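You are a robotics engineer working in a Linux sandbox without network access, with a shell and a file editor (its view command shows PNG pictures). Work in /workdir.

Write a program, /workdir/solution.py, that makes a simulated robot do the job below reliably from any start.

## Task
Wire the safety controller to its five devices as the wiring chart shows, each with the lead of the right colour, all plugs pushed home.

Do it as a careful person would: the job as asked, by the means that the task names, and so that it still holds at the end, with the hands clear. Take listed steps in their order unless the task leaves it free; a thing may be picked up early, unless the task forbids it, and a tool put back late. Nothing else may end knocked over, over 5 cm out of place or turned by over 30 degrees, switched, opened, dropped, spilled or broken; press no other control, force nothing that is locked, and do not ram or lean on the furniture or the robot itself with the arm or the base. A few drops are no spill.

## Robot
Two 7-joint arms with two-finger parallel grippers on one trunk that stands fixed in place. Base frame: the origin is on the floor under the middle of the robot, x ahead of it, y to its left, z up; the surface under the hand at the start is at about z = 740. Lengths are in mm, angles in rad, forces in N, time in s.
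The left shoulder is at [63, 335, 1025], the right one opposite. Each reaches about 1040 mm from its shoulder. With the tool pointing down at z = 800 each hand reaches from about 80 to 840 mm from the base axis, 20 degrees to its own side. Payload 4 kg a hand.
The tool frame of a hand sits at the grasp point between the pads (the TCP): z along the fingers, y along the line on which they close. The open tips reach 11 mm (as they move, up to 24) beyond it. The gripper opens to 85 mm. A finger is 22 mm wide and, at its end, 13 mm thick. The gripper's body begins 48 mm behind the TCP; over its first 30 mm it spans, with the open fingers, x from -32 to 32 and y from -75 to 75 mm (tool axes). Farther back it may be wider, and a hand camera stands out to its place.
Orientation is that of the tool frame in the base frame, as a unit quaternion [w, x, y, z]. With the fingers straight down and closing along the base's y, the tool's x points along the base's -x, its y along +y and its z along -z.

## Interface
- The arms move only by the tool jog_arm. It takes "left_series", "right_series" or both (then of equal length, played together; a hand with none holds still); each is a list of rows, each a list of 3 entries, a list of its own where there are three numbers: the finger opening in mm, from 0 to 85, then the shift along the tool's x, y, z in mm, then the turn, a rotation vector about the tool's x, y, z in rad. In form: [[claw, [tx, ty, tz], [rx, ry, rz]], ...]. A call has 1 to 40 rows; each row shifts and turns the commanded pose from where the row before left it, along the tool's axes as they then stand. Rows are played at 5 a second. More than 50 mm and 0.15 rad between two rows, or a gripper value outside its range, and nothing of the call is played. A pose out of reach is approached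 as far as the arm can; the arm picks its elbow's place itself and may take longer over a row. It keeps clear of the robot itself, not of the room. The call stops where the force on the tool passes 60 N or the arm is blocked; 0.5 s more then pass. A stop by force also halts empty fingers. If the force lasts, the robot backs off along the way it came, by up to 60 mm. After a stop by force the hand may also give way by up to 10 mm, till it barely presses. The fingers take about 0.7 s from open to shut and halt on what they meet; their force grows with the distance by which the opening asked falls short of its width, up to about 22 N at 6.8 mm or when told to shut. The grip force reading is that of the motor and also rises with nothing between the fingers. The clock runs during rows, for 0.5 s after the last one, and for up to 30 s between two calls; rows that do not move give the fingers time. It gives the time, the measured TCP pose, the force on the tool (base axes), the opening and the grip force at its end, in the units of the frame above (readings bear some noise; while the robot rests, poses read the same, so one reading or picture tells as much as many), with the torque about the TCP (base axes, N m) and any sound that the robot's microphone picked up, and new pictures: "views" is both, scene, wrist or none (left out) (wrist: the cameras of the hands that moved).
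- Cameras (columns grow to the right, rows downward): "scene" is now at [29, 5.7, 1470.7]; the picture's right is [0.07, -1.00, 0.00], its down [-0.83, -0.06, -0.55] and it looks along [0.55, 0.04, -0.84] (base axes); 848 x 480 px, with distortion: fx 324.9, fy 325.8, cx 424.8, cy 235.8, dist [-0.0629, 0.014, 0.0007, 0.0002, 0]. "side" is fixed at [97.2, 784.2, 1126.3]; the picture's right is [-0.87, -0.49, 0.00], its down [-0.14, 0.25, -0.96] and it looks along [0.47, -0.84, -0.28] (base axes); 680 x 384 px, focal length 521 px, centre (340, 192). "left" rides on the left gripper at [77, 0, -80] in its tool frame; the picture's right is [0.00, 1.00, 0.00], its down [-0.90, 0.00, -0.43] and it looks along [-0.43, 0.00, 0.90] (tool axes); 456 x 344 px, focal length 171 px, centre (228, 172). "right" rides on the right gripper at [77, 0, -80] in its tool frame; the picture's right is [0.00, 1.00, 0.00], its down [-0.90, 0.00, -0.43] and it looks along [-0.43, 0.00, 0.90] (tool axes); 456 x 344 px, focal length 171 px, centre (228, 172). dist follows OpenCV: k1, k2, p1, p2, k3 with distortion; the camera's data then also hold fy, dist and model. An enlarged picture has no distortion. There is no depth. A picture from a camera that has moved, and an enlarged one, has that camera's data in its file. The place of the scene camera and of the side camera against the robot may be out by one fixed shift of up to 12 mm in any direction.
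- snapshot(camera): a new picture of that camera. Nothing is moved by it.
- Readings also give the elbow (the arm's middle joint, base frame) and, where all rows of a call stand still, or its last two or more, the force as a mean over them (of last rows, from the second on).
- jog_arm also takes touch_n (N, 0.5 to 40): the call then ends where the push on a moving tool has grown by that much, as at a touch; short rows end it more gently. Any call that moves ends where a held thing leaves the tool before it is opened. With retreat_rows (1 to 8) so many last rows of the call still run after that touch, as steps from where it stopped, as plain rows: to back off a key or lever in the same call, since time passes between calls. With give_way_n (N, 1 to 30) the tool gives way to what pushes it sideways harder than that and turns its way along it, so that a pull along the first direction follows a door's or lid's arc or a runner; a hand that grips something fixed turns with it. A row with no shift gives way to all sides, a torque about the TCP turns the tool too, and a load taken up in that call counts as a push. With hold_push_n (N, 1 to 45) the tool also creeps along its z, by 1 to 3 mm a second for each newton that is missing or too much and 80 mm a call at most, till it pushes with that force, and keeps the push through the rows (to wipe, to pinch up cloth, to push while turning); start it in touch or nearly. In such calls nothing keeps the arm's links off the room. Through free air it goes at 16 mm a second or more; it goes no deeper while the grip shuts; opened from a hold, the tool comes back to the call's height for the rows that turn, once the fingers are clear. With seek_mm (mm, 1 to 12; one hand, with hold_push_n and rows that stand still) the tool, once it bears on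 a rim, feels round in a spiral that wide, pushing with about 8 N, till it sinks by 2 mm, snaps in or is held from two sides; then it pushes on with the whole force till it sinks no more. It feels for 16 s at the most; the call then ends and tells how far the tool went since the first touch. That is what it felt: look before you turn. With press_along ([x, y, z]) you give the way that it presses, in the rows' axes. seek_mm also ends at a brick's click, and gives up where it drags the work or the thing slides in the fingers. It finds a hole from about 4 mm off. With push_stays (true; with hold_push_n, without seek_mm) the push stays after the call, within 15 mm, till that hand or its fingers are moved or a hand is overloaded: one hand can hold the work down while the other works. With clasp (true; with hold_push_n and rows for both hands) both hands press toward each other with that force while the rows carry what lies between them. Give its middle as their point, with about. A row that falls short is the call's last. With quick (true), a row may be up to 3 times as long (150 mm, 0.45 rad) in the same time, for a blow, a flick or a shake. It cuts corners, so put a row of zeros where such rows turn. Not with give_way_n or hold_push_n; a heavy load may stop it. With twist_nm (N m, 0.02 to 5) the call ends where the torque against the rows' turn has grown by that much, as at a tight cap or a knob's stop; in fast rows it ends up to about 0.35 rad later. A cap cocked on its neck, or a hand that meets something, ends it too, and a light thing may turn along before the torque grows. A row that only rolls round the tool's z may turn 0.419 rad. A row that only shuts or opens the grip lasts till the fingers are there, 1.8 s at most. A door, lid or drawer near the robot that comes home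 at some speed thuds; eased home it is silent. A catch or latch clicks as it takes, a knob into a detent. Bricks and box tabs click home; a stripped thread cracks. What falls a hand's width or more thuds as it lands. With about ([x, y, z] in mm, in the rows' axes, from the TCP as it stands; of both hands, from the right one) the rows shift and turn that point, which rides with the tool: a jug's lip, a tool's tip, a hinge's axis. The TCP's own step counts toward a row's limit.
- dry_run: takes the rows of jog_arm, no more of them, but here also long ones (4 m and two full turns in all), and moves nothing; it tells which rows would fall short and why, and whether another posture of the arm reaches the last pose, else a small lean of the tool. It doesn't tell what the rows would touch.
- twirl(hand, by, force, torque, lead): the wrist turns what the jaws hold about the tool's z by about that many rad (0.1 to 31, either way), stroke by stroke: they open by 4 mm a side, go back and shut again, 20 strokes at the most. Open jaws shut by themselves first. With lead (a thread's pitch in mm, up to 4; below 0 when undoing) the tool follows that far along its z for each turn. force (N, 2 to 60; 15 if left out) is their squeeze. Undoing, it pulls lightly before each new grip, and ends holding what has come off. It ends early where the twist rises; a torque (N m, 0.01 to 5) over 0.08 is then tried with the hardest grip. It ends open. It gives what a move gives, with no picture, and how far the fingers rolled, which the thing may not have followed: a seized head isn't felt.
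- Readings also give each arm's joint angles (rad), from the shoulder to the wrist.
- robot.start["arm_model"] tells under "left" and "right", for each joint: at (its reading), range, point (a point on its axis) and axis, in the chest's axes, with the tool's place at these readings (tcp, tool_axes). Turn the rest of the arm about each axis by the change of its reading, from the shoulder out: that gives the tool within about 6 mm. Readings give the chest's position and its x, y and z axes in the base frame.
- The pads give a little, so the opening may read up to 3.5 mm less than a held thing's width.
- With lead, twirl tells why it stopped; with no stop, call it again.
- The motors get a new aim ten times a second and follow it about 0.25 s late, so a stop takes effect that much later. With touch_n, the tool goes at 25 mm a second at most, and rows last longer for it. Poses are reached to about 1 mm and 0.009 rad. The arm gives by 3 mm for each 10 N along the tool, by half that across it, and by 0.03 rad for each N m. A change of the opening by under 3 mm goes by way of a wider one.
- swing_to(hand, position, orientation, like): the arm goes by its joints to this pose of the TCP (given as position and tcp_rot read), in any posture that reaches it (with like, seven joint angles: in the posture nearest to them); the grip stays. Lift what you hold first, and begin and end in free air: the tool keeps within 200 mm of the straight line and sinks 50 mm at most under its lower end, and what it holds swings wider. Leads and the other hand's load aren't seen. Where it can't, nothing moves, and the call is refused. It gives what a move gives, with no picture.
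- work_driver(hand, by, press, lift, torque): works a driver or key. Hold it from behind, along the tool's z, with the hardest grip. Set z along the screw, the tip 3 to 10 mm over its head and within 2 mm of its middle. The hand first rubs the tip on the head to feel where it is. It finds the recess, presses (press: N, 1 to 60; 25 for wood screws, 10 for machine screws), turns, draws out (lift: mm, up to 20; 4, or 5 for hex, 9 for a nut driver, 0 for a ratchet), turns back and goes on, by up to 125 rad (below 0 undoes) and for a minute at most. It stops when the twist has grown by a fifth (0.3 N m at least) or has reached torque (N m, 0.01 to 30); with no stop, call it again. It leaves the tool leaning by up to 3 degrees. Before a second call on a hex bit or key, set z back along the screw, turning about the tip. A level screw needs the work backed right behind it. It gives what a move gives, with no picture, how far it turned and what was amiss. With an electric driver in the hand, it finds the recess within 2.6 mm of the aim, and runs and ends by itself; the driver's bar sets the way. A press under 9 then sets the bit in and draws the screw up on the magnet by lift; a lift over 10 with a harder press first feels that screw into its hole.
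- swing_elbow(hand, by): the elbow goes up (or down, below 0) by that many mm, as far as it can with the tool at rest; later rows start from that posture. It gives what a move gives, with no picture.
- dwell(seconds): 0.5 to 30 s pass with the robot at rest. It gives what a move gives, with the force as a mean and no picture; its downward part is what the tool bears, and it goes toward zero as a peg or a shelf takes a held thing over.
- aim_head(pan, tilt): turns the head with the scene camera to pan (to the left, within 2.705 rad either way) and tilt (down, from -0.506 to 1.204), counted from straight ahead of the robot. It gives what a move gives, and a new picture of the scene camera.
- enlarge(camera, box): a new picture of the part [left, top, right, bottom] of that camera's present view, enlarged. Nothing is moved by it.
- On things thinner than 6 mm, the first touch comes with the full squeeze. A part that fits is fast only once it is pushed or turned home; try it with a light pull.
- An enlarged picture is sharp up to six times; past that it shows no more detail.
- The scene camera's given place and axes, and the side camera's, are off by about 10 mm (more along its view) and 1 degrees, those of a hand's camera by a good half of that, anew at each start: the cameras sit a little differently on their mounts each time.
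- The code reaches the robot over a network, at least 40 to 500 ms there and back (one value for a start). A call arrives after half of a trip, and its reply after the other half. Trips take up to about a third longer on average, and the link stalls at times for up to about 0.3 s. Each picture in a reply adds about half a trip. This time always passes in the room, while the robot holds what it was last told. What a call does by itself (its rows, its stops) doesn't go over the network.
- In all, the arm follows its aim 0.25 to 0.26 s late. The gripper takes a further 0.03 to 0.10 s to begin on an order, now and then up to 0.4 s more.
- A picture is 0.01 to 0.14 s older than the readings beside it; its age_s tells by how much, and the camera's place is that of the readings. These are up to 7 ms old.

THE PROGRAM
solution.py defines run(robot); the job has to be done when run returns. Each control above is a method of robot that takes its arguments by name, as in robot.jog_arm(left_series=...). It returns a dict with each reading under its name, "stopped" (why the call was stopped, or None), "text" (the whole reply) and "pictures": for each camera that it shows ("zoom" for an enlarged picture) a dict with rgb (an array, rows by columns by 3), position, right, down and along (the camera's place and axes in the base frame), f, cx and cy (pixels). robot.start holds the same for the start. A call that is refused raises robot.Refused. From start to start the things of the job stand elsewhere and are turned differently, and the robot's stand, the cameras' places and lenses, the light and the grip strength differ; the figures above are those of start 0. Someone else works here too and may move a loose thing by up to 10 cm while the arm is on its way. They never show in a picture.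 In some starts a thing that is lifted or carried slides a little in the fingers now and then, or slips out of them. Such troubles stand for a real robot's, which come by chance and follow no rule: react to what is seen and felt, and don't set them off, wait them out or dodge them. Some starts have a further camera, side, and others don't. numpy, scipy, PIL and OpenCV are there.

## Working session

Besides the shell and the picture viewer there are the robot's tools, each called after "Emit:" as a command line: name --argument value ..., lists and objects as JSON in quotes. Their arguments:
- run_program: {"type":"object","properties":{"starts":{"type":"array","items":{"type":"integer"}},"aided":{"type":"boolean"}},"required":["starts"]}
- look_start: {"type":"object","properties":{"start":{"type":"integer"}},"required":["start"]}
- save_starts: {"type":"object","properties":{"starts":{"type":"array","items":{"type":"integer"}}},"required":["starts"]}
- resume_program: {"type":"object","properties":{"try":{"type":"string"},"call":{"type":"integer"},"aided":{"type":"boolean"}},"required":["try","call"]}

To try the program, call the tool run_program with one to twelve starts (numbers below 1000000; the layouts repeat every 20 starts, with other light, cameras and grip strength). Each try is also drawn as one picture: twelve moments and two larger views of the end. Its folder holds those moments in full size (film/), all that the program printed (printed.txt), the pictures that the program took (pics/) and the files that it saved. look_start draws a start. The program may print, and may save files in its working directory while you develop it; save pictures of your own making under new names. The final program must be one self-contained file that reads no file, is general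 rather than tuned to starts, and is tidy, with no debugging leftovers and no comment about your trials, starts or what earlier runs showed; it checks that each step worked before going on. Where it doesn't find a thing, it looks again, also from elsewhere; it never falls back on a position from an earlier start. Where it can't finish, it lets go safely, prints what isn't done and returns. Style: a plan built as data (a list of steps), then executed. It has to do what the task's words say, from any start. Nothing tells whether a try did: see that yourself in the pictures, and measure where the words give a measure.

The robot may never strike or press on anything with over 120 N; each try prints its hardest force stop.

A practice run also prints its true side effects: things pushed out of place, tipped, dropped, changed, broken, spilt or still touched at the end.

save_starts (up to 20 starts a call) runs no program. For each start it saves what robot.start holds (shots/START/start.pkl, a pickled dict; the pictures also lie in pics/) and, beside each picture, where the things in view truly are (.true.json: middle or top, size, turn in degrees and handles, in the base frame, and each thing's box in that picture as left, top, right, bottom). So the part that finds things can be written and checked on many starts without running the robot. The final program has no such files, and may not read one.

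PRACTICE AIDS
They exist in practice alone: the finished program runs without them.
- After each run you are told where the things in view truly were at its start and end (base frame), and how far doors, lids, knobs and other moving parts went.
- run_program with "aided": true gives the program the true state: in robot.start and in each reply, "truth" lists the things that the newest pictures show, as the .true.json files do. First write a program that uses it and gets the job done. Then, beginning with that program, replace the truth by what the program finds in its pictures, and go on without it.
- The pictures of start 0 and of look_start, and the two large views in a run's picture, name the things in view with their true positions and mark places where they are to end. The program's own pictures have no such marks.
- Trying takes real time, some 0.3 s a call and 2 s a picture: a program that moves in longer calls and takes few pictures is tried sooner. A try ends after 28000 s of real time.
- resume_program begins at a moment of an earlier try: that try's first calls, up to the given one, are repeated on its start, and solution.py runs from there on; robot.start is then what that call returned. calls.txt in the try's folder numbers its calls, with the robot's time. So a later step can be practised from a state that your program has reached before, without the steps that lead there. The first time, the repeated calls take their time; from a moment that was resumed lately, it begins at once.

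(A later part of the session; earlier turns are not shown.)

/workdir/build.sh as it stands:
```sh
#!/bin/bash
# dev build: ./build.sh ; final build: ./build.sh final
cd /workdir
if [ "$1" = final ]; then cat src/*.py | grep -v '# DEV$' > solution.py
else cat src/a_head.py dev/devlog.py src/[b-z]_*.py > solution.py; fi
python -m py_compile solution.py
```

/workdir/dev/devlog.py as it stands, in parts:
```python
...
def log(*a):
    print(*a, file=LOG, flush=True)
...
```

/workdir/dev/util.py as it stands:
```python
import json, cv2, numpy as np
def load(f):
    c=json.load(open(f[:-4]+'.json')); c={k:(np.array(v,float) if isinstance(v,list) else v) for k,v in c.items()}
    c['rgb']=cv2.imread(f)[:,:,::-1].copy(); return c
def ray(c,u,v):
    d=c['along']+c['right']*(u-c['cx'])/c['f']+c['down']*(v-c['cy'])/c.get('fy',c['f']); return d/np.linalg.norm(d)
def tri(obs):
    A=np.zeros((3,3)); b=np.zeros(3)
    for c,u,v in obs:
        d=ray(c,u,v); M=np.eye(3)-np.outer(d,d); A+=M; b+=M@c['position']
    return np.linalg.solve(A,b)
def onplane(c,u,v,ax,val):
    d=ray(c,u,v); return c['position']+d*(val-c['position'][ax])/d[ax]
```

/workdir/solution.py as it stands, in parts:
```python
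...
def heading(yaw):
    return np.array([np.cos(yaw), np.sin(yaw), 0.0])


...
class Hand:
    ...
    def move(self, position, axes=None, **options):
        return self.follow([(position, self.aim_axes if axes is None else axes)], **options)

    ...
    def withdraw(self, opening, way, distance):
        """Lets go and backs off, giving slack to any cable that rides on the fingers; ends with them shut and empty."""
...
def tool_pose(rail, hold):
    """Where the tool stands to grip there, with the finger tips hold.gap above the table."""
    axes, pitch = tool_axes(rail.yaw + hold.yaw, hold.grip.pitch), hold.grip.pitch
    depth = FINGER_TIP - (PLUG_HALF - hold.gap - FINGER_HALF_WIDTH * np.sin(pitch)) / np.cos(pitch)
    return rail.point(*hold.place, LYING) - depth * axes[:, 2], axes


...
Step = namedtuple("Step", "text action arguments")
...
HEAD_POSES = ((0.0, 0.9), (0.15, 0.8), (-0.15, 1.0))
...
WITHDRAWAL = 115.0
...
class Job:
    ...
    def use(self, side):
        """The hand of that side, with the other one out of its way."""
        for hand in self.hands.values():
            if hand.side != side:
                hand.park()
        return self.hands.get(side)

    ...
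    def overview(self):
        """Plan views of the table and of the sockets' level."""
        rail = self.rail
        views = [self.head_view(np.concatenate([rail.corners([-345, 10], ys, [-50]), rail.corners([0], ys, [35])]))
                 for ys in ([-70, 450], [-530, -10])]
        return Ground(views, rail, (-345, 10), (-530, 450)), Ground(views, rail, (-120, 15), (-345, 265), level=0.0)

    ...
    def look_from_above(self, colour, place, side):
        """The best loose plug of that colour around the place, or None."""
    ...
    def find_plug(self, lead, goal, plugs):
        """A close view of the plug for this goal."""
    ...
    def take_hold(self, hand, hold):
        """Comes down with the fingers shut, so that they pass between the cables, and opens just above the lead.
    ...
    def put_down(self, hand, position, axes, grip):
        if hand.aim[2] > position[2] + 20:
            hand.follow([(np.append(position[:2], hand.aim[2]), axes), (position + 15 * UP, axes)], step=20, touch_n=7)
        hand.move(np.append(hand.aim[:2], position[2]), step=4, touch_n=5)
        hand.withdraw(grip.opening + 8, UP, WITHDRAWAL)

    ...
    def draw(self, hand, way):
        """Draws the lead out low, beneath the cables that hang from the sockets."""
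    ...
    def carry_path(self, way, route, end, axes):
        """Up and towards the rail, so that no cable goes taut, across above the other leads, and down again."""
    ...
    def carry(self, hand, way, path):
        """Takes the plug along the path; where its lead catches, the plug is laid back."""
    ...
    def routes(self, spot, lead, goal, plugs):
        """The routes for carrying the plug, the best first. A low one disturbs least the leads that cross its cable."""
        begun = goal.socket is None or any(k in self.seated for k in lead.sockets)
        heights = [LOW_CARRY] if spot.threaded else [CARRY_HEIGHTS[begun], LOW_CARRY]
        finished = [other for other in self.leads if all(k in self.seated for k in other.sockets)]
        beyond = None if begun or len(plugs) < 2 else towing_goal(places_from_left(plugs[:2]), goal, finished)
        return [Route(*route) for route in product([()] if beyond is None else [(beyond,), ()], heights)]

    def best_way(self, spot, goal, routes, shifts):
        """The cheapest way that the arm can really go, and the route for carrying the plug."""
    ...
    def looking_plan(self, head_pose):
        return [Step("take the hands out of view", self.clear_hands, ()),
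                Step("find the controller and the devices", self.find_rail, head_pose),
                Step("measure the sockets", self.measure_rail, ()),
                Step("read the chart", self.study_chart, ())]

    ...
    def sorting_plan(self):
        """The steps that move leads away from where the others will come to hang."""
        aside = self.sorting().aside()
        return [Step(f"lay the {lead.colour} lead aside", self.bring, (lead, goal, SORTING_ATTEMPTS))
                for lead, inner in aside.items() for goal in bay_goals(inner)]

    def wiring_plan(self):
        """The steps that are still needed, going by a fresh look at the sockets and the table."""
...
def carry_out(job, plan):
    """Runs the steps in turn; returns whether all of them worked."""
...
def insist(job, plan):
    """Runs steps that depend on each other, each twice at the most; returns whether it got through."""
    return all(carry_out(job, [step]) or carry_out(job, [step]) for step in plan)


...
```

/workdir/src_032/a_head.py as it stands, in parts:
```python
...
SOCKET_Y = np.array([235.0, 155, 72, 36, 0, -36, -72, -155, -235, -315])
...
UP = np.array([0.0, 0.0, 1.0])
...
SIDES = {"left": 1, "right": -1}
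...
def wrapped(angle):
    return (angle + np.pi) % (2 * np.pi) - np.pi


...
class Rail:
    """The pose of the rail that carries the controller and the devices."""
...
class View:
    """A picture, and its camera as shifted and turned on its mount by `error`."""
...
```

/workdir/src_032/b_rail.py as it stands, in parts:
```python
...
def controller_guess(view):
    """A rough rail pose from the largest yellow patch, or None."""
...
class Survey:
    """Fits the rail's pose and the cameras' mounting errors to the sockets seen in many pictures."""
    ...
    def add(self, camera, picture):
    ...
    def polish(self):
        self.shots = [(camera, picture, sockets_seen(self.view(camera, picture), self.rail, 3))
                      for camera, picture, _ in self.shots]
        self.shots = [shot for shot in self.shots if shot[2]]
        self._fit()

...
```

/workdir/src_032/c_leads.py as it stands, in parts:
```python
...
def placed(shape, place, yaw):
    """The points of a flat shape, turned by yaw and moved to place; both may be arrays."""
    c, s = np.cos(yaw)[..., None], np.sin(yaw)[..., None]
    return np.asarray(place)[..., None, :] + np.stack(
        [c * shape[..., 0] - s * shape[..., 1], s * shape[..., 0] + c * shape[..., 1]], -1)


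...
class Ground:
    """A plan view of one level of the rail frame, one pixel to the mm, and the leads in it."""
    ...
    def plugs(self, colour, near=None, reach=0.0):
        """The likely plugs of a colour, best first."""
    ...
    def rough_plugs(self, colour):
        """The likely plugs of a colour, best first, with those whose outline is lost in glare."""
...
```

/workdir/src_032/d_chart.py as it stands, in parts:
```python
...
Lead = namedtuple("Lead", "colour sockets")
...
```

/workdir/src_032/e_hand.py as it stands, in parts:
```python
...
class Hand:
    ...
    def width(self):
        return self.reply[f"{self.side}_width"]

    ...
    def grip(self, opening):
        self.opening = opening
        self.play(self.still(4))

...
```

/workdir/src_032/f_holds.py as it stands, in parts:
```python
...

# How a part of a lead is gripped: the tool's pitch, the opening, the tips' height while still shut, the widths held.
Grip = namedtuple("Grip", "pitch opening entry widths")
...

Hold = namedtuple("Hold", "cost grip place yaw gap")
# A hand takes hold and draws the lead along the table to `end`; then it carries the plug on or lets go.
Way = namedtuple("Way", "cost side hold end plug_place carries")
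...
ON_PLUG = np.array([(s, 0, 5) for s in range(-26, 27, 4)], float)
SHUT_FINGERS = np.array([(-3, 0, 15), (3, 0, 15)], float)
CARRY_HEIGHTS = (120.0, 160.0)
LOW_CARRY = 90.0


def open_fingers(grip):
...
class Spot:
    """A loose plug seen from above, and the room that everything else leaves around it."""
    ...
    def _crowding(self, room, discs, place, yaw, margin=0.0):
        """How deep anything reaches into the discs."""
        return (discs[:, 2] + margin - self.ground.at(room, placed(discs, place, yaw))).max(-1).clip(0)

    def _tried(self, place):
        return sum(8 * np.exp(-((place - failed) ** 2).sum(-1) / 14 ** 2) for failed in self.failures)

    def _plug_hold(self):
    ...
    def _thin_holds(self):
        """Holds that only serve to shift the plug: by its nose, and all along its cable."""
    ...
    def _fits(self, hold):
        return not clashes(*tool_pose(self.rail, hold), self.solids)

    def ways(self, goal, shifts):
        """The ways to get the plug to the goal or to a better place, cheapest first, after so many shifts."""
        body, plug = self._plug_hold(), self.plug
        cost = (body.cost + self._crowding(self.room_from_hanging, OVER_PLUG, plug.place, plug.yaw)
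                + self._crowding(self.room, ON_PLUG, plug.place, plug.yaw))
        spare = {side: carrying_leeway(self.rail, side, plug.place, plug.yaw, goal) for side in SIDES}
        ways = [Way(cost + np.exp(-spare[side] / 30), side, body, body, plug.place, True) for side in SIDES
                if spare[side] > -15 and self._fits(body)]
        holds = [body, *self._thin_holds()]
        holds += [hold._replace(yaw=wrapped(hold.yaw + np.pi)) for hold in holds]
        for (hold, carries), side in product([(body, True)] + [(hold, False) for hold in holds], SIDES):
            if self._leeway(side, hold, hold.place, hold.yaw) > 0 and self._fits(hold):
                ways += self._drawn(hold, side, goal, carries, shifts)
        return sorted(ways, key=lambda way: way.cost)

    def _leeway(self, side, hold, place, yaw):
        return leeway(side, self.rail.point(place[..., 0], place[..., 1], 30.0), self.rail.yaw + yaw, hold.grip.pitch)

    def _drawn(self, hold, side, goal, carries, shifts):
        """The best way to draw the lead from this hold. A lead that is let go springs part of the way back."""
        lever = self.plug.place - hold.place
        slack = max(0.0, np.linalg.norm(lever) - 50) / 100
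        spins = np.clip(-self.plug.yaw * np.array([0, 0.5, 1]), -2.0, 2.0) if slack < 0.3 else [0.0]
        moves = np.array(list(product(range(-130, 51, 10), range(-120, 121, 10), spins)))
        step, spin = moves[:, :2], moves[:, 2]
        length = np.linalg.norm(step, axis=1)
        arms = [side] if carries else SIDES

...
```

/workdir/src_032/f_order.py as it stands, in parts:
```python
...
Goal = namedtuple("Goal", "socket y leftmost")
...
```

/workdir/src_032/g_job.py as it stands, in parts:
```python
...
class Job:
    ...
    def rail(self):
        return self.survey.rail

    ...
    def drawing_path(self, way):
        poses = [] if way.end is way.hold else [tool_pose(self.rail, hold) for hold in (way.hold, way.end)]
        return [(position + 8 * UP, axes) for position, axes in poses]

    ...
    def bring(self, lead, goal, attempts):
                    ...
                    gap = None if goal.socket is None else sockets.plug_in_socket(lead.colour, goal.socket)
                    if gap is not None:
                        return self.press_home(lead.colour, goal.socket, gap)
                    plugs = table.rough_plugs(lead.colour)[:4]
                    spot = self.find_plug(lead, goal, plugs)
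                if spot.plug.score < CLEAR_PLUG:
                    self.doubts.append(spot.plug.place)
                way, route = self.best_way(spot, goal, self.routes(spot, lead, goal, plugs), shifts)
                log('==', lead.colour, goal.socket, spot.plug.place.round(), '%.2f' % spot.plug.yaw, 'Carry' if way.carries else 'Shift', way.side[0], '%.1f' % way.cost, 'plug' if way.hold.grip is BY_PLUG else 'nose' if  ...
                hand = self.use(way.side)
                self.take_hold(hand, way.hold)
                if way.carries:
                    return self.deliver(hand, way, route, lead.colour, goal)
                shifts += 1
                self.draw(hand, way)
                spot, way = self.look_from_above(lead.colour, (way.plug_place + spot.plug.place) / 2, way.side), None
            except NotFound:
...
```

View /workdir/m206.png

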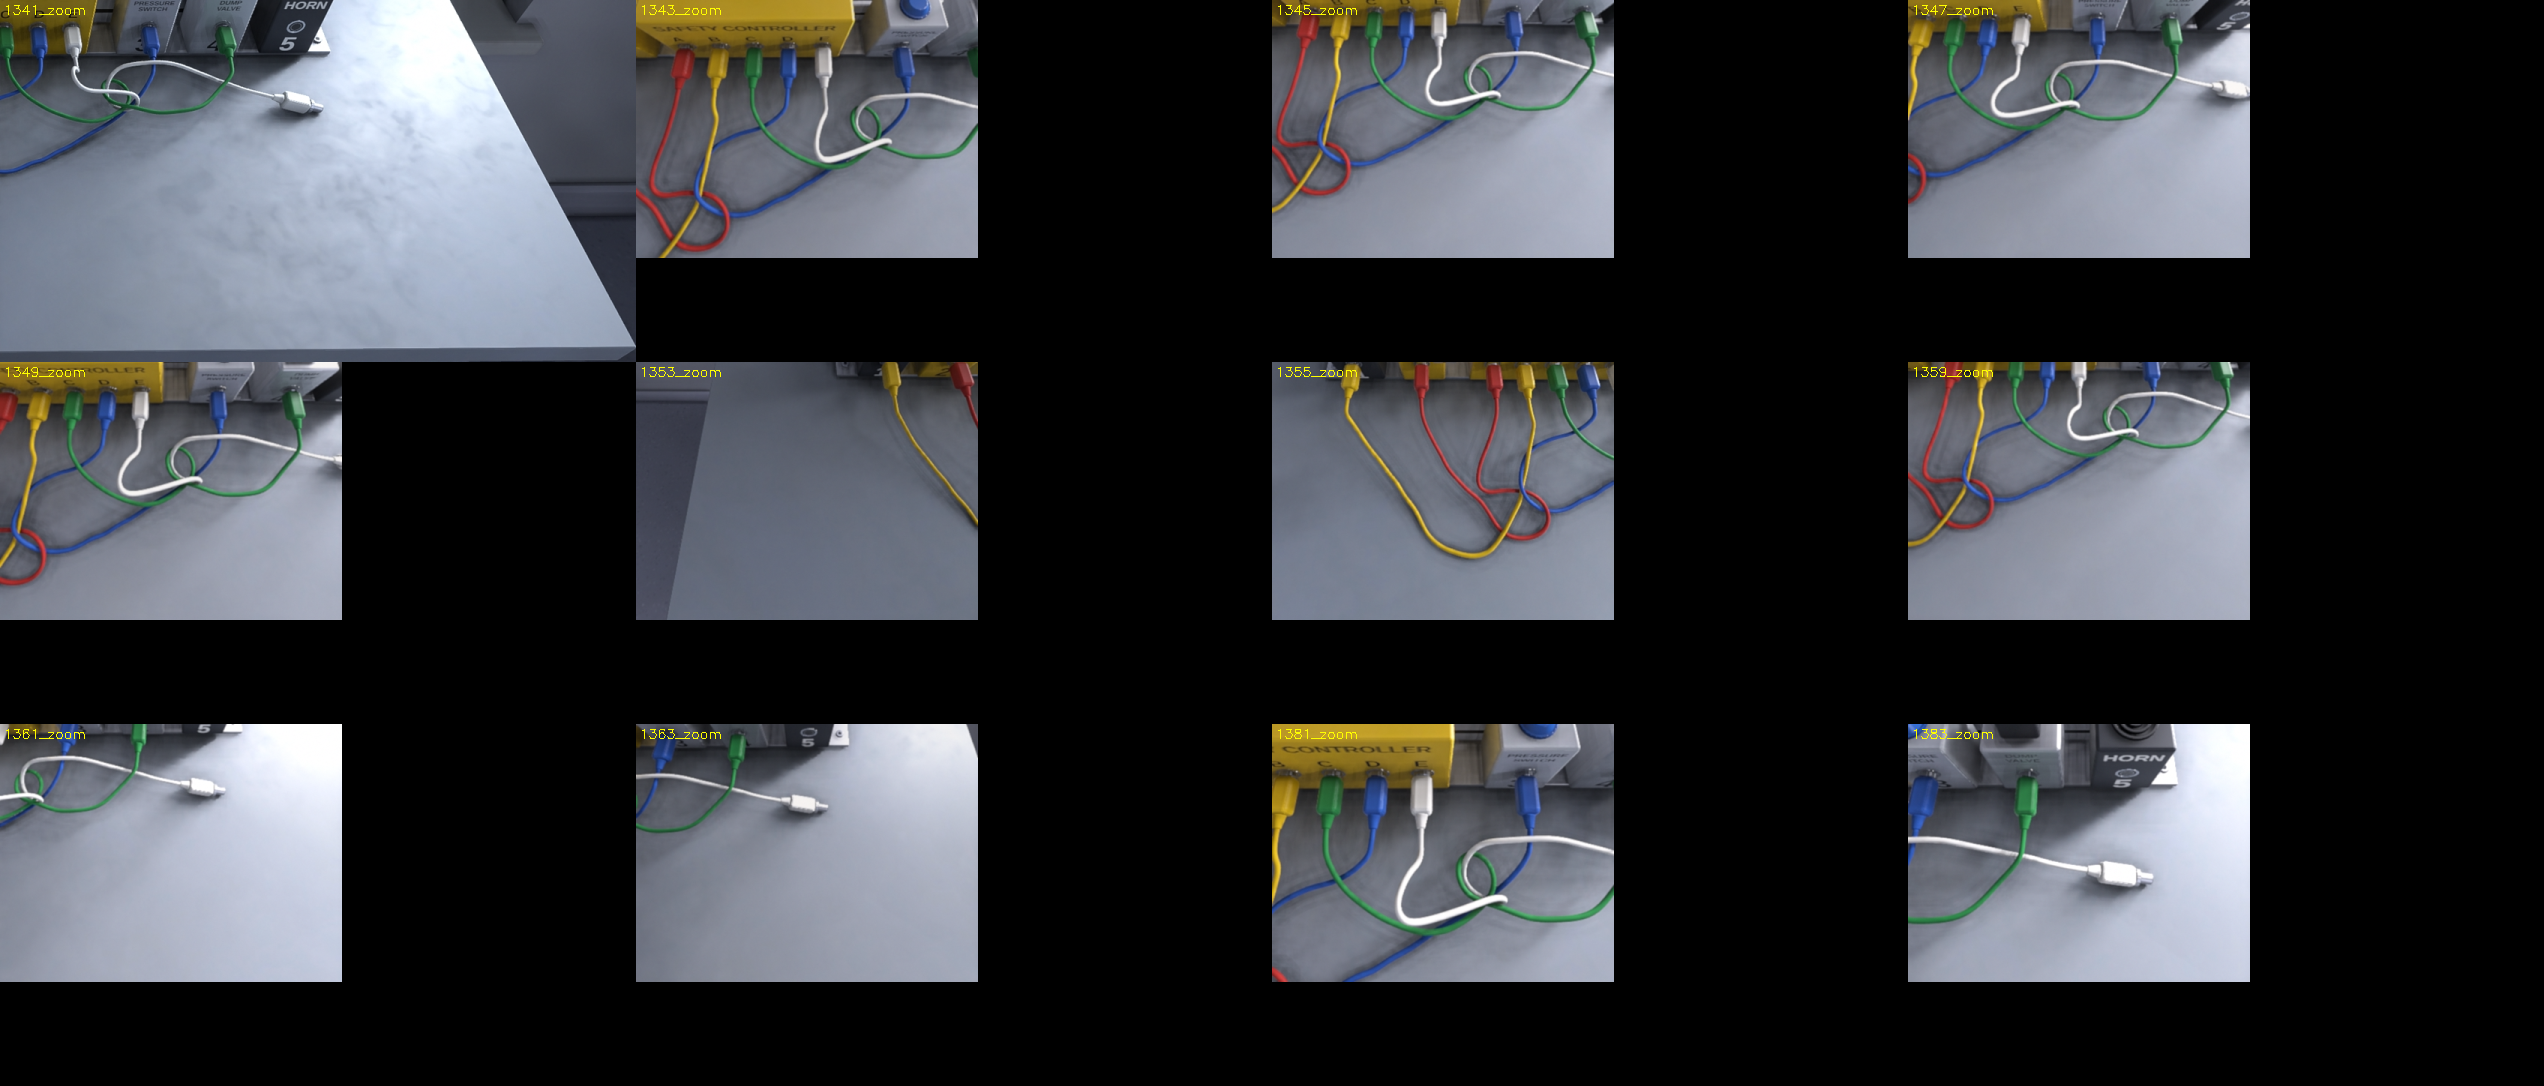

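```bash
cd /workdir && cat > dev/t50.py <<'E'
import sys, glob, os, pickle
sys.path.insert(0,'/workdir'); sys.path.insert(0,'/workdir/dev')
import importlib.util, numpy as np
from util import load
src=''.join(l for f in sorted(glob.glob('/workdir/src/*.py')) for l in open(f) if not l.rstrip().endswith('# DEV'))
exec(src)
np.set_printoptions(suppress=True,precision=2,linewidth=200)
P='/workdir/runs/032_start206/pics/'
if not os.path.exists('dev/s206.pkl'):
    head=load(P+'006_scene.png'); g=controller_guess(View(head)); sv=Survey(g); sv.add('scene',load(P+'007_zoom.png'))
    for n in ('008_left','010_left','012_left','013_left','015_left','019_right','020_right','022_right','023_right','025_right'):
        sv.add(n.split('_')[1],load(P+n+'.png'))
    sv.polish(); print(sv.rail.pose, sv.misfit)
    pickle.dump((sv.rail.pose,sv.errors),open('dev/s206.pkl','wb'))
pose,errors=pickle.load(open('dev/s206.pkl','rb')); rail=Rail(pose)
if __name__=='__main__':
    views=[View(load(P+f'{n}_zoom.png'),errors[0]) for n in (1340,1341)]
    table=Ground(views,rail,(-345,10),(-530,450))
    print([(p.place,round(p.yaw,2),round(p.score,2)) for p in table.rough_plugs('white')])
    seated={0:'yellow',1:'red',2:'red',3:'yellow',4:'green',5:'blue',6:'white',7:'blue',8:'green'}
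    for n,place in ((1361,(-90,-270)),(1363,(-73,-309))):
        x,y=place; xs,ys=(x-165,min(x+85,10)),(y-150,y+150)
        g=Ground([View(load(P+f'{n}_zoom.png'),errors[2])],rail,xs,ys)
        pl=g.plugs('white',np.array(place),140.)
        print(n,[(p.place,round(p.yaw,2),round(p.score,2)) for p in pl])
        s=Spot(g,pl[0],rail,seated,[])
        goal=Goal(9,SOCKET_Y[9],False)
        for h in [s._plug_hold(),*s._thin_holds()]:
            print('  ',h.place,round(h.yaw,2),round(h.cost,1),s._fits(h),s._fits(h._replace(yaw=wrapped(h.yaw+np.pi))),[round(float(s._leeway('right',h,h.place,y))) for y in (h.yaw,wrapped(h.yaw+np.pi))])
        for w in s.ways(goal,0)[:6]: print(w)
E
python dev/t50.py
```

```text
[692.33 -69.88 789.33   0.  ] 0.28044179834034977
[(array([-25.92, -54.03]), np.float32(1.52), np.float32(0.7)), (array([-69.17, -74.24]), np.float32(2.51), np.float32(0.38)), (array([ -59.49, -132.87]), np.float64(-1.76), np.float64(0.27)), (array([ -46.32, -103.22]), np.float64(1.27), np.float64(0.18)), (array([-32.12, -20.13]), np.float64(0.41), np.float64(0.09))]
1361 [(array([ -71.82, -310.93]), np.float64(-1.75), np.float64(0.78))]
   [ -71.13 -306.99] -1.75 0.0 False False [142, -116]
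   [ -76.34 -336.54] -1.75 4.0 False False [154, -124]
   [ -64.36 -268.59] -1.78 1.0 False False [144, -100]
   [ -61.89 -258.9 ] -1.82 1.3 False False [141, -92]
   [ -59.42 -249.21] -1.82 1.6 False False [138, -89]
   [ -56.95 -239.52] -1.82 15.7 False False [135, -87]
   [ -54.48 -229.83] -1.84 40.2 False False [132, -81]
   [ -51.65 -220.24] -1.88 38.7 False False [127, -73]
   [ -48.46 -210.76] -1.86 18.3 False False [123, -74]
   [ -45.99 -201.07] -1.82 3.1 False False [120, -77]
   [ -43.52 -191.38] -1.82 3.4 False False [117, -75]
   [ -41.05 -181.69] -1.82 3.7 False False [113, -72]
   [ -38.58 -172.  ] -1.82 4.0 False False [109, -70]
   [ -36.11 -162.31] -1.76 4.3 False False [105, -76]
   [ -34.75 -152.41] -1.67 11.3 False False [103, -88]
   [ -34.13 -142.44] -1.61 32.4 False False [101, -94]
   [ -33.88 -132.44] -1.6 35.3 False False [99, -94]
1363 [(array([ -72.32, -310.43]), np.float64(-1.74), np.float64(0.9)), (array([ -63.07, -268.7 ]), np.float64(-1.76), np.float64(0.33))]
   [ -71.67 -306.49] -1.74 0.0 False False [143, -117]
   [ -76.58 -336.08] -1.74 4.0 False False [154, -125]
   [ -65.28 -268.01] -1.75 1.0 False False [145, -104]
   [ -63.27 -258.22] -1.79 1.3 False False [143, -96]
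   [ -60.9  -248.51] -1.81 1.6 False False [140, -90]
   [ -58.53 -238.8 ] -1.81 6.3 False False [137, -88]
   [ -56.16 -229.08] -1.81 30.7 False False [134, -85]
   [ -53.78 -219.37] -1.81 39.9 False False [130, -83]
   [ -51.41 -209.65] -1.81 29.1 False False [127, -80]
   [ -49.04 -199.94] -1.81 4.1 False False [123, -78]
   [ -46.67 -190.22] -1.81 3.4 False False [120, -76]
   [ -44.29 -180.51] -1.81 3.7 False False [116, -73]
   [ -41.92 -170.79] -1.81 4.0 False False [112, -71]
```

```bash
cd /workdir && python - <<'E'
import re
p='src/f_holds.py'; s=open(p).read()
old=s[s.index('# How a part of a lead is gripped'):s.index('Hold = namedtuple')]
new='''# How a lead is gripped: the tool's pitch, the opening, the tips' height while still shut, the lift, the widths held.
Grip = namedtuple("Grip", "pitch opening entry lift widths")
BY_PLUG = Grip(0.25, 26.0, 18.5, 8.0, (14.0, 18.0))
BY_NOSE = Grip(0.05, 20.0, 18.5, 8.0, (4.0, 18.0))
BY_CABLE = Grip(0.05, 16.0, 11.0, 8.0, (1.5, 7.5))
AS_A_RAKE = Grip(0.25, 0.0, 18.5, 0.0, (-2.0, 1.0))

'''
s=s.replace(old,new)
s=s.replace('''                ways += self._drawn(hold, side, goal, carries, shifts)
        return sorted(ways, key=lambda way: way.cost)
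''','''                ways += self._drawn(hold, side, goal, carries, shifts)
        return sorted([*ways, *self._raked()], key=lambda way: way.cost)
''')
s=s.replace('''    def _drawn(self, hold, side, goal, carries, shifts):
''','''    def _raked(self):
        """Ways for shut fingers to rake out a lead that lies along the rail, too near it for the gripper's width."""
        body = placed(ON_PLUG[:, :2], self.plug.place, self.plug.yaw)
        own = np.concatenate([body, self.cable])
        for point, behind in product([*body[:7:2], *self.cable[2::2]], (20.0, 25.0)):
            track = point + np.outer(np.linspace(behind, -RAKE_STROKE, 12), [1.0, 0.0])
            if (point[0] > -95 and cdist(track[:1], body).min() > 22 and cdist(track[:1], own).min() > 17):
                holds = [Hold(0.0, AS_A_RAKE, place, 0.0, 1.0) for place in track]
                cost = (15 + 0.05 * np.linalg.norm(point - self.plug.place) + self._tried(track[0])
                        + 2 * self._crowding(self.room, SHUT_FINGERS, track[0], 0.0)
                        + self._crowding(self.room_from_hanging, SHUT_FINGERS, track, 0.0).max())
                side = max(SIDES, key=lambda arm: self._leeway(arm, holds[0], track[0], 0.0))
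                if all(map(self._fits, holds[:4])):
                    yield Way(cost, side, holds[0], holds[-1], self.plug.place - [RAKE_STROKE, 0], False)

    def _drawn(self, hold, side, goal, carries, shifts):
''')
s=s.replace('''LOW_CARRY = 90.0
''','''LOW_CARRY = 90.0
RAKE_STROKE = 40.0
''')
open(p,'w').write(s)
p='src/g_job.py'; s=open(p).read()
s=s.replace("return [(position + 8 * UP, axes) for position, axes in poses]","return [(position + way.hold.grip.lift * UP, axes) for position, axes in poses]")
s=s.replace("'nose' if way.hold.grip is BY_NOSE else 'cable%d'","'nose' if way.hold.grip is BY_NOSE else 'rake' if way.hold.grip is AS_A_RAKE else 'cable%d'")
open(p,'w').write(s)
E
python dev/t50.py | grep -v False.False | cut -c1-330; cat dev/exp6.py | head -60; cat dev/lg.sh dev/sm.sh
```

```text
[(array([-25.92, -54.03]), np.float32(1.52), np.float32(0.7)), (array([-69.17, -74.24]), np.float32(2.51), np.float32(0.38)), (array([ -59.49, -132.87]), np.float64(-1.76), np.float64(0.27)), (array([ -46.32, -103.22]), np.float64(1.27), np.float64(0.18)), (array([-32.12, -20.13]), np.float64(0.41), np.float64(0.09))]
1361 [(array([ -71.82, -310.93]), np.float64(-1.75), np.float64(0.78))]
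Way(cost=np.float64(15.1), side='right', hold=Hold(cost=0.0, grip=Grip(pitch=0.25, opening=0.0, entry=18.5, lift=0.0, widths=(-2.0, 1.0)), place=array([ -46.47, -308.96]), yaw=0.0, gap=1.0), end=Hold(cost=0.0, grip=Grip(pitch=0.25, opening=0.0, entry=18.5, lift=0.0, widths=(-2.0, 1.0)), place=array([-111.47, -308.96]), yaw=0.0, 
Way(cost=np.float64(15.499999999999998), side='right', hold=Hold(cost=0.0, grip=Grip(pitch=0.25, opening=0.0, entry=18.5, lift=0.0, widths=(-2.0, 1.0)), place=array([ -45.09, -301.09]), yaw=0.0, gap=1.0), end=Hold(cost=0.0, grip=Grip(pitch=0.25, opening=0.0, entry=18.5, lift=0.0, widths=(-2.0, 1.0)), place=array([-110.09, -301.0
Way(cost=np.float64(15.9), side='right', hold=Hold(cost=0.0, grip=Grip(pitch=0.25, opening=0.0, entry=18.5, lift=0.0, widths=(-2.0, 1.0)), place=array([ -43.7 , -293.21]), yaw=0.0, gap=1.0), end=Hold(cost=0.0, grip=Grip(pitch=0.25, opening=0.0, entry=18.5, lift=0.0, widths=(-2.0, 1.0)), place=array([-108.7 , -293.21]), yaw=0.0, 
1363 [(array([ -72.32, -310.43]), np.float64(-1.74), np.float64(0.9)), (array([ -63.07, -268.7 ]), np.float64(-1.76), np.float64(0.33))]
Way(cost=np.float64(15.100000000000001), side='right', hold=Hold(cost=0.0, grip=Grip(pitch=0.25, opening=0.0, entry=18.5, lift=0.0, widths=(-2.0, 1.0)), place=array([ -46.99, -308.46]), yaw=0.0, gap=1.0), end=Hold(cost=0.0, grip=Grip(pitch=0.25, opening=0.0, entry=18.5, lift=0.0, widths=(-2.0, 1.0)), place=array([-111.99, -308.4
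Way(cost=np.float64(15.5), side='right', hold=Hold(cost=0.0, grip=Grip(pitch=0.25, opening=0.0, entry=18.5, lift=0.0, widths=(-2.0, 1.0)), place=array([ -45.68, -300.57]), yaw=0.0, gap=1.0), end=Hold(cost=0.0, grip=Grip(pitch=0.25, opening=0.0, entry=18.5, lift=0.0, widths=(-2.0, 1.0)), place=array([-110.68, -300.57]), yaw=0.0, 


def run(robot):
    job = Job(robot)
    print([j['range'] for j in robot.start['arm_model']['right']['joints']] if 'joints' in robot.start['arm_model']['right'] else robot.start['arm_model']['right'])
    job.clear_hands()
    for side, sign in SIDES.items():
        hand = job.use(side)
        for x, y in ((400, -100), (400, 300), (500, -150), (500, 50), (500, 300), (600, -100), (600, 150), (600, 400)):
            look = np.array([x + 20, sign * y, 955.0])
            hand.travel(look, tool_axes(0, 0))
            line = ''
            for yaw in (1.7, 2.0, 2.3, 2.6, 2.9, 3.1):
                axes = tool_axes(sign * yaw, 0.25)
                p = np.array([x, sign * y, 767.0])
                path = [(p + 75 * UP, axes), (p, axes), (p + 100 * UP, axes), (np.array([x + 40, sign * y, 850.0]), tool_axes(0, 0.25))]
                text = robot.dry_run(**{f"{side}_series": hand.rows(path, 150, 0.8)[:40]})["text"]
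                line += ' ok' if text.startswith('every') else ' [' + text[text.find('row'):][:45] + ']'
            print(side, x, y, line, np.round(hand.reply[side + '_joint angles'], 1) if side == 'left' else '')
r=$1; shift
for s in "$@"; do echo "--- $s"; grep -E '^(order|==|  depth|  rock|  trouble|  FAILED|  pressed|  empty|  dry (left|right) [^e])' runs/${r}_start$s/log.txt | sed -e 's/array//g' -e "s/[][(),':]//g" | cut -c1-110 | awk '/^==/{printf "\n%s", $0; next} {printf " |%s", $0}' | tr -s ' ' | sed -e 's/| depth [^|]*True/+/' | cut -c1-230; echo; grep gaps runs/${r}_start$s/log.txt | sed -e 's/np.float64//g' -e 's/[(),]//g' -e 's/: /:/g' | grep -v '{}' ; grep -o "heard: [^]]*" runs/${r}_start$s/log.txt | sort | uniq -c | tr -s ' \n' ' '; echo; done
r=$1; shift
for s in "$@"; do f=runs/${r}_start$s/log.txt; echo -n "$s: "; grep -E '^(order|==|  rock|  trouble|  FAILED|  pressed|  empty|  wider)' $f | awk '/^order aside/{gsub(/[{}:\047]/,""); printf "aside(%s) ",$3 $5; next} /^order/{printf "| "; next} /^==/{k=($3=="None")?"a":$3; printf "%s%s%s ", substr($2,1,1),k,($0~/Shift/)?"~":""; next} /rock/{printf "R"; next} /trouble/{printf "[%s_%s] ",$3,$4; next} {printf "[%s %s %s %s] ",$1,$2,$3,$4}'; grep gaps $f | tail -1 | sed -e 's/np.float64//g' -e 's/[(),{}]//g' -e 's/[0-9]: //g' | tr -d '\n'; grep -o "heard: [^]']*" $f | sort | uniq -c | sed 's/heard: //' | tr -s ' \n' ' '; echo; done
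```

```bash
cd /workdir && sed -i 's/cost = (15 + 0.05 \* np.linalg.norm(point - self.plug.place) + self._tried(track\[0\])/cost = (15 + 0.05 * np.linalg.norm(point - body[2]) + self._tried(track[0])/' src/f_holds.py && cat src/d_chart.py && python - <<'E'
import pickle
pose,errors=pickle.load(open('/workdir/dev/s206.pkl','rb'))
open('/workdir/dev/exp7.py','w').write(f'''

def run(robot):
    job = Job(robot)
    job.survey = Survey(Rail({pose.tolist()}))
    job.survey.errors = np.array({errors.tolist()})
    job.head_picture = robot.snapshot(camera="scene")["pictures"]["scene"]
    job.leads = [Lead("red", (2, 1)), Lead("yellow", (3, 0)), Lead("green", (4, 8)), Lead("blue", (5, 7)), Lead("white", (6, 9))]
    job.seated = {{0:'yellow',1:'red',2:'red',3:'yellow',4:'green',5:'blue',6:'white',7:'blue',8:'green'}}
    plan = job.wiring_plan()
    carry_out(job, plan)
    print([step.text for step in job.wiring_plan()])
''')
E
./build.sh && cat dev/exp7.py >> solution.py
```

```text
# ---------------------------------------------------------------- the chart

Lead = namedtuple("Lead", "colour sockets")
CHART_SCALE = 2


def chart_plane(rail, y, height):
    """Points on the plane in which the chart leans behind the rail."""
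    return rail.point(100 + 0.4 * height, y, 30 + 0.92 * height)


def glyph(grey):
    """The character in the middle of a patch, brought to a standard size."""
    grey = blurred(grey.astype(np.float32), 0.8)
    ink = np.abs(grey - np.median(grey))
    _, labels, stats, _ = cv2.connectedComponentsWithStats((ink > 0.5 * np.percentile(ink, 97)).astype(np.uint8))
    rows, columns = grey.shape
    central = np.bincount(labels[rows // 4:-rows // 4, columns // 4:-columns // 4].ravel(), minlength=2)
    best = 1 + central[1:].argmax()
    left, top, width, height = stats[min(best, len(stats) - 1), :4]
    shape = cv2.resize((labels == best)[top:top + height, left:left + width].astype(np.float32), (20, 24),
                       interpolation=cv2.INTER_AREA)
    shape = blurred(shape, 0.8).ravel()
    return (shape - shape.mean()) / (np.linalg.norm(shape - shape.mean()) + 1e-6)


def matched(likeness, least, what):
    """Pairs each row with a column of its own."""
    rows, columns = linear_sum_assignment(-likeness)
    if likeness[rows, columns].min() < least:
        raise Trouble(f"the {what} on the chart can't be made out")
    return columns


def read_chart(chart_view, face_view, rail):
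    """The leads, each with its port and its device's socket, matched by the characters printed on them."""
    grid = np.meshgrid(np.arange(330, -400, -1 / CHART_SCALE), np.arange(300, -40, -1 / CHART_SCALE))
    chart = chart_view.sample(chart_plane(rail, *grid))
    light, tint = log_colour(blurred(chart, 1.0))
    yellow = cv2.morphologyEx((colour_shares(tint)["yellow"] > 0.5).astype(np.uint8), cv2.MORPH_CLOSE, np.ones((3, 3)))
    outlines = cv2.findContours(yellow, cv2.RETR_EXTERNAL, cv2.CHAIN_APPROX_SIMPLE)[0]
    solid = cv2.morphologyEx(cv2.drawContours(yellow, outlines, -1, 1, -1), cv2.MORPH_OPEN, np.ones((41, 41)))
    _, _, stats, middles = cv2.connectedComponentsWithStats(solid)
    tags = middles[(np.abs(stats[:, 2:4] / CHART_SCALE - [49, 35]) < [12, 9]).all(1)]
    tags = tags[np.argsort(tags[:, 1])][:5]
    if len(tags) < 5 or np.ptp(np.diff(tags[:, 1])) > 8 * CHART_SCALE:
        raise Trouble("the rows of the chart are not in sight")
    unit = np.ptp(tags[:, 1]) / 4 / 46

    def patch(picture, tag, right, down, half_width, half_height):
        return cv2.getRectSubPix(picture, (int(2 * half_width * unit), int(2 * half_height * unit)),
                                 tuple(tag + unit * np.array([right, down])))

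    def mean_tint(tag, right, down):
        return np.array([np.median(patch(tint[..., i].copy(), tag, right, down, 8, 2.5)) for i in (0, 1)])

    bars = colour_shares(np.array([mean_tint(tag, 170, 0) - mean_tint(tag, 170, -15) for tag in tags]))
    bars["white"] = 1 - np.max(list(bars.values()), axis=0)
    colours = matched(np.array([bars[name] for name in COLOURS]).T, 0.5, "colours")

    def sockets_named(sockets, right, z, half_height, what):
        printed = [glyph(patch(np.exp(light), tag, right, 0, 16, 16)) for tag in tags]
        labels = [glyph(face_picture(face_view, rail, SOCKET_Y[k], z, 13, half_height)) for k in sockets]
        likeness = np.array(printed) @ np.array(labels).T
        log(what, np.diag(likeness[:, linear_sum_assignment(-likeness)[1]]).min().round(2), np.sort(likeness, 1)[:, -2].max().round(2))  # DEV
        return [sockets[i] for i in matched(likeness, 0.6, what)]

    ports = sockets_named(PORTS, 0, 21, 9, "letters")
    devices = sockets_named(DEVICES, 210, -27, 13, "numbers")
    return [Lead(COLOURS[i], tuple(sorted(pair))) for i, *pair in zip(colours, ports, devices)]
```

```bash
cd /workdir && sed -i 's/Lead("red", (2, 1)), Lead("yellow", (3, 0))/Lead("red", (1, 2)), Lead("yellow", (0, 3))/' dev/exp7.py && ./build.sh && cat dev/exp7.py >> solution.py
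```

```text
(no output)
```

Emit:
resume_program --try "032_start206" --call 397

```text
start 206: the program ran to its end; ended at 1688 s after 268 calls; force stops 0; side effects: green lead a on the floor; green lead b on the floor; white lead a on the floor; white lead b on the floor; picture: runs/033_start206/film.png
truly, at the start (base frame, mm): red lead middle [489.0, 92.0, 744.0]; red plug middle [586.0, 174.0, 748.0], turned -70.0 degrees; red plug middle [617.0, 122.0, 748.0], turned -60.0 degrees; yellow lead middle [518.0, -95.0, 743.0]; yellow plug middle [643.0, -60.0, 748.0], turned -88.0 degrees; yellow plug middle [645.0, -120.0, 748.0], turned -88.0 degrees; green lead middle [361.0, -305.0, 740.0]; green plug middle [486.0, -291.0, 748.0], turned -98.0 degrees; green plug middle [485.0, -350.0, 748.0], turned -97.0 degrees; blue lead middle [459.0, 51.0, 743.0]; blue plug middle [589.0, 50.0, 748.0], turned -102.0 degrees; blue plug middle [575.0, -7.0, 748.0], turned -104.0 degrees; white lead middle [397.0, -225.0, 743.0]; white plug middle [519.0, -174.0, 748.0], turned -80.0 degrees; white plug middle [523.0, -233.0, 748.0], turned -84.0 degrees
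truly, at the end (base frame, mm): red lead middle [571.0, 17.0, 763.0]; red plug middle [677.0, 85.0, 790.0], turned -89.0 degrees; red plug middle [677.0, 2.0, 790.0], turned -90.0 degrees; yellow lead middle [568.0, 50.0, 762.0]; yellow plug middle [677.0, 165.0, 790.0], turned -90.0 degrees; yellow plug middle [677.0, -34.0, 790.0], turned -91.0 degrees; green lead middle [253.0, -844.0, 10.0]; green plug middle [388.0, -823.0, 8.0], turned -78.0 degrees; green plug middle [205.0, -713.0, 10.0], turned 21.0 degrees; blue lead middle [584.0, -109.0, 767.0]; blue plug middle [676.0, -105.0, 790.0], turned -91.0 degrees; blue plug middle [677.0, -224.0, 790.0], turned -91.0 degrees; white lead middle [209.0, -854.0, 7.0]; white plug middle [105.0, -746.0, 8.0], turned -116.0 degrees; white plug middle [118.0, -988.0, 8.0], turned -26.0 degrees
Setback with the yellow lead: the fingers closed to 20.7 mm.
Setback with the yellow lead: the fingers closed to 22.3 mm.
Setback with the yellow lead: the fingers closed to 0.0 mm.
Could not plug the green lead into its device this time: no loose green plug is in sight.
Could not plug the green lead into the controller this time: no loose green plug is in sight.
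Could not plug the white lead into its device this time: no loose white plug is in sight.
Could not plug the white lead into the controller this time: no loose white plug is in sight.
['plug the green lead into its device', 'plug the green lead into the controller', 'plug the white lead into its device', 'plug the white lead into the controller']
```

View /workdir/runs/033_start206/film.png

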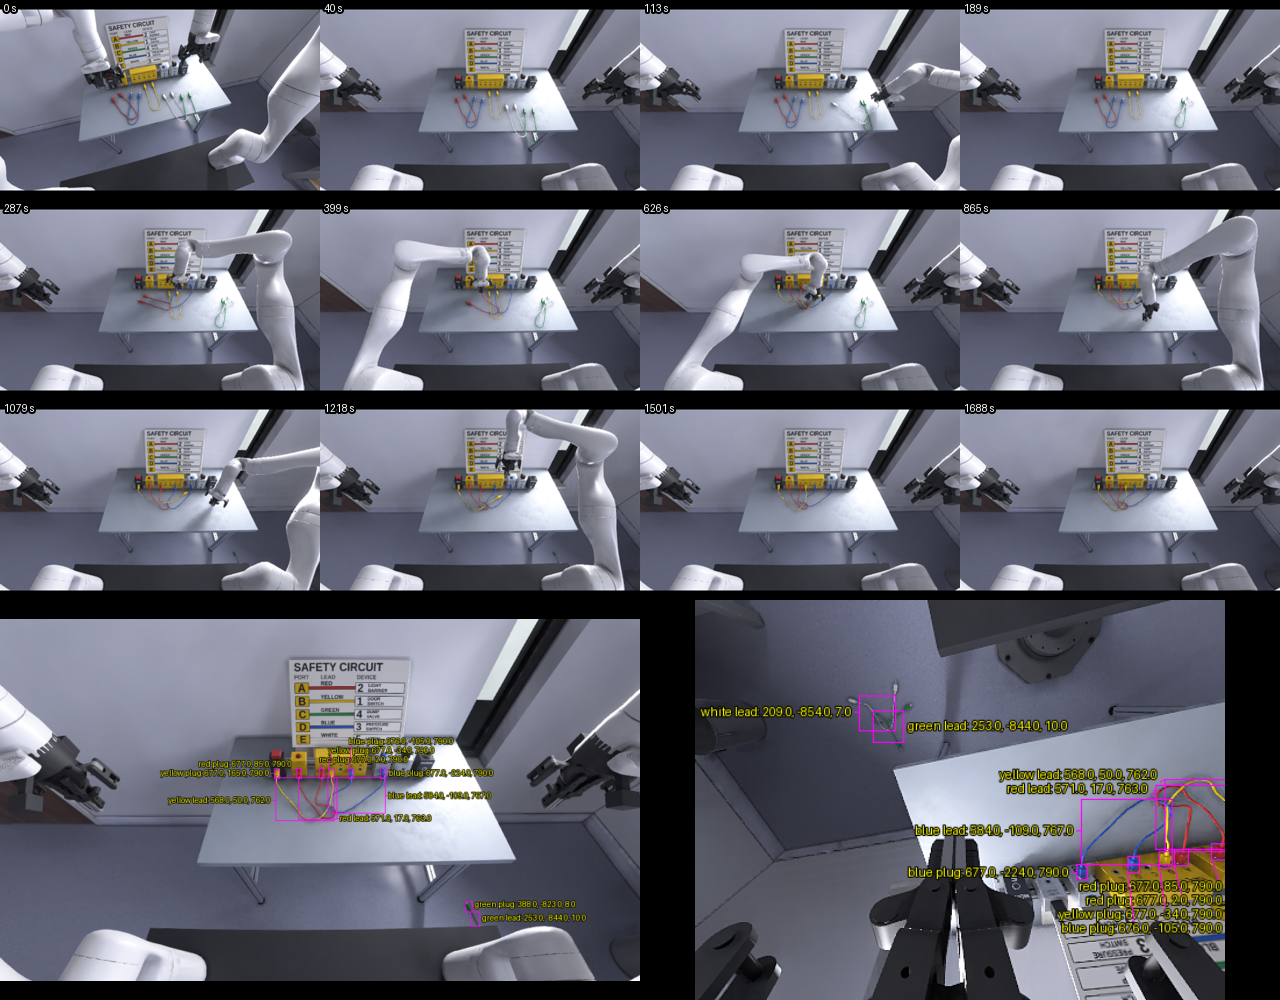

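```bash
cd /workdir; head -30 runs/033_start206/log.txt | cut -c1-200; ls runs/033_start206/film; ls runs/033_start206/pics | grep png | head -8; head -3 runs/033_start206/calls.txt; sed -n '395,402p' runs/033_start206/calls.txt
```

```text
      left t 1157.6 p [ 329.6  460.1 1080.2] F [-0.2, -0.1, 0.8] w 0.0 None [] 
      right t 1159.5 p [ 329.7 -461.  1079.9] F [0.8, 0.4, -0.6] w 0.2 None [] 
  empty 3
  empty 4
  empty 6
  empty 8
      left t 1164.6 p [681.9 124.2 953.2] F [0.8, -0.1, 0.8] w 0.0 None [] 
  kept gap001
      left t 1168.5 p [ 327.3  459.3 1082.1] F [0.1, -0.1, 0.0] w 0.0 None [] 
      right t 1173.3 p [646.2 -34.7 926.8] F [-0.4, -0.9, -0.5] w 0.2 None [] 
  kept gap002
      right t 1175.8 p [ 681.7 -157.   953. ] F [-1.2, -0.6, -0.3] w 0.2 None [] 
  kept gap003
  gaps {0: np.float64(0.0), 1: np.float64(0.5), 2: np.float64(-1.0), 5: np.float64(1.0), 7: np.float64(-0.5)}
      right t 1179.6 p [ 331.1 -458.6 1078.9] F [0.4, -0.7, -0.6] w 0.2 None [] 
  kept over004
order ['y3', 'g8', 'g4', 'w9', 'w6']
  kept over005
      right t 1187.9 p [ 660.  -182.3  953.2] F [-0.7, 0.0, 0.1] w 0.2 None [] 
  kept near006
  look right [ -50.1 -112.1] [(array([ -49.9, -112.1]), np.float64(-0.99), np.float64(0.95))]
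  dry right every row is in reach
== yellow 3 [ -50. -112.] -0.99 Shift r 7.9 cable92 0.5  (array([-40.,  50.]), '0.00')
      right t 1191.9 p [ 590.5 -103.5  838.5] F [0.8, -0.1, 0.1] w 0.2 None [] 
      right t 1195.3 p [ 591.  -103.7  774.1] F [0.5, -0.2, -0.4] w 0.2 None [] 5
      right t 1197.0 p [ 590.9 -103.7  774.5] F [-0.5, 0.2, -0.4] w 16.0 None [] 
      right t 1198.3 p [ 591.5 -103.6  764.8] F [-1.1, -0.4, 2.1] w 16.0 None [] 5
  down [-0.6 -0.6  0.5]
      right t 1200.1 p [ 591.8 -103.7  764.6] F [0.6, -0.1, 2.8] w 3.7 None [] 
      right t 1203.7 p [552.2 -52.2 773.3] F [1.4, -0.4, -0.2] w 3.7 None [] 4
00_0s.png
01_40s.png
02_113s.png
03_189s.png
04_287s.png
05_399s.png
06_626s.png
07_865s.png
08_1079s.png
09_1218s.png
10_1501s.png
11_1688s.png
450_scene.png
455_zoom.png
456_left.png
457_zoom.png
460_right.png
461_zoom.png
462_right.png
463_zoom.png
1 4.5 s jog_arm
2 5.5 s swing_to
3 7.3 s jog_arm
395 1152.0 s jog_arm
396 1155.1 s jog_arm
397 1156.3 s swing_to
398 1156.5 s snapshot
399 1157.6 s jog_arm
400 1158.6 s swing_to
401 1159.5 s jog_arm
402 1160.5 s swing_to
```

```bash
cd /workdir && cat > dev/exp8.py <<'E'


def mislay(job, lead, goal, x):
    rail = job.rail
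    table, _ = job.overview()
    plugs = table.rough_plugs(lead.colour)[:4]
    spot = job.find_plug(lead, goal, plugs)
    way, route = job.best_way(spot, goal, job.routes(spot, lead, goal, plugs), 0)
    if not way.carries:
        return
    yaw = 1.65 * SIDES[way.side]
    hand = job.use(way.side)
    job.take_hold(hand, way.hold)
    job.draw(hand, way)
    place = np.array([-100.0, goal.y])
    end, axes = tool_pose(rail, way.hold._replace(place=place, yaw=yaw))
    path = job.carry_path(way, route, end, axes)
    job.carry(hand, way, path)
    job.put_down(hand, end, axes, BY_PLUG)
    spot = job.look_from_above(lead.colour, place, way.side)
    at = spot.plug.place - 8 * heading(spot.plug.yaw)[:2]
    hold = Hold(0.0, AS_A_RAKE, at - [28, 0], 0.0, 1.0)
    hand = job.use(way.side)
    job.take_hold(hand, hold)
    hand.move(*tool_pose(rail, hold._replace(place=np.array([x - 19, at[1]]))), step=8, touch_n=4)
    hand.withdraw(8.0, UP, WITHDRAWAL)
    log('== mislaid', lead.colour, x)


def run(robot):
    job = Job(robot)
    insist(job, job.looking_plan(HEAD_POSES[0]))
    carry_out(job, job.sorting_plan())
    plan = job.wiring_plan()
    xs = [-70, -55, -62, -45, -35]
    for i in range(5):
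        lead, goal, _ = plan[3 * i + 1].arguments
        plan.insert(3 * i + 1, Step("mislay", mislay, (job, lead, goal, xs[i])))
    carry_out(job, plan)
    print([step.text for step in job.wiring_plan()])
E
./build.sh && cat dev/exp8.py >> solution.py; uptime; nproc
```

```text
 02:41:44 up 10:23,  0 users,  load average: 0.09, 0.05, 0.03
2
```

Emit:
run_program --starts '[207]'

```text
start 207: the program ran to its end; ended at 1086 s after 455 calls; force stops 0; side effects: none; picture: runs/034_start207/film.png
truly, at the start (base frame, mm): red lead middle [334.0, 223.0, 743.0]; red plug middle [453.0, 277.0, 748.0], turned -79.0 degrees; red plug middle [464.0, 218.0, 748.0], turned -79.0 degrees; yellow lead middle [374.0, -50.0, 743.0]; yellow plug middle [491.0, 6.0, 748.0], turned -77.0 degrees; yellow plug middle [504.0, -52.0, 748.0], turned -78.0 degrees; green lead middle [286.0, -265.0, 743.0]; green plug middle [405.0, -207.0, 748.0], turned -78.0 degrees; green plug middle [414.0, -271.0, 748.0], turned -73.0 degrees; blue lead middle [390.0, 55.0, 743.0]; blue plug middle [507.0, 110.0, 748.0], turned -78.0 degrees; blue plug middle [520.0, 52.0, 748.0], turned -78.0 degrees; white lead middle [414.0, -257.0, 743.0]; white plug middle [507.0, -167.0, 748.0], turned -59.0 degrees; white plug middle [538.0, -219.0, 748.0], turned -60.0 degrees; wiring chart middle [756.0, 17.0, 913.0], turned -91.0 degrees
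truly, at the end (base frame, mm): red lead middle [454.0, 148.0, 765.0]; red plug middle [577.0, 185.0, 790.0], turned -90.0 degrees; red plug middle [577.0, 103.0, 790.0], turned -91.0 degrees; yellow lead middle [461.0, 166.0, 770.0]; yellow plug middle [577.0, 265.0, 790.0], turned -90.0 degrees; yellow plug middle [577.0, 66.0, 791.0], turned -90.0 degrees; green lead middle [468.0, -86.0, 766.0]; green plug middle [577.0, 30.0, 790.0], turned -90.0 degrees; green plug middle [577.0, -205.0, 790.0], turned -90.0 degrees; blue lead middle [455.0, -62.0, 765.0]; blue plug middle [577.0, -6.0, 790.0], turned -90.0 degrees; blue plug middle [577.0, -125.0, 790.0], turned -90.0 degrees; white lead middle [469.0, -161.0, 767.0]; white plug middle [577.0, -42.0, 791.0], turned -90.0 degrees; white plug middle [577.0, -285.0, 790.0], turned -90.0 degrees
Could not mislay this time: a finger landed on something.
Setback with the blue lead: a finger landed on something.
Could not mislay this time: the fingers closed to 2.8 mm.
Setback with the green lead: the fingers closed to 0.3 mm.
[]
```

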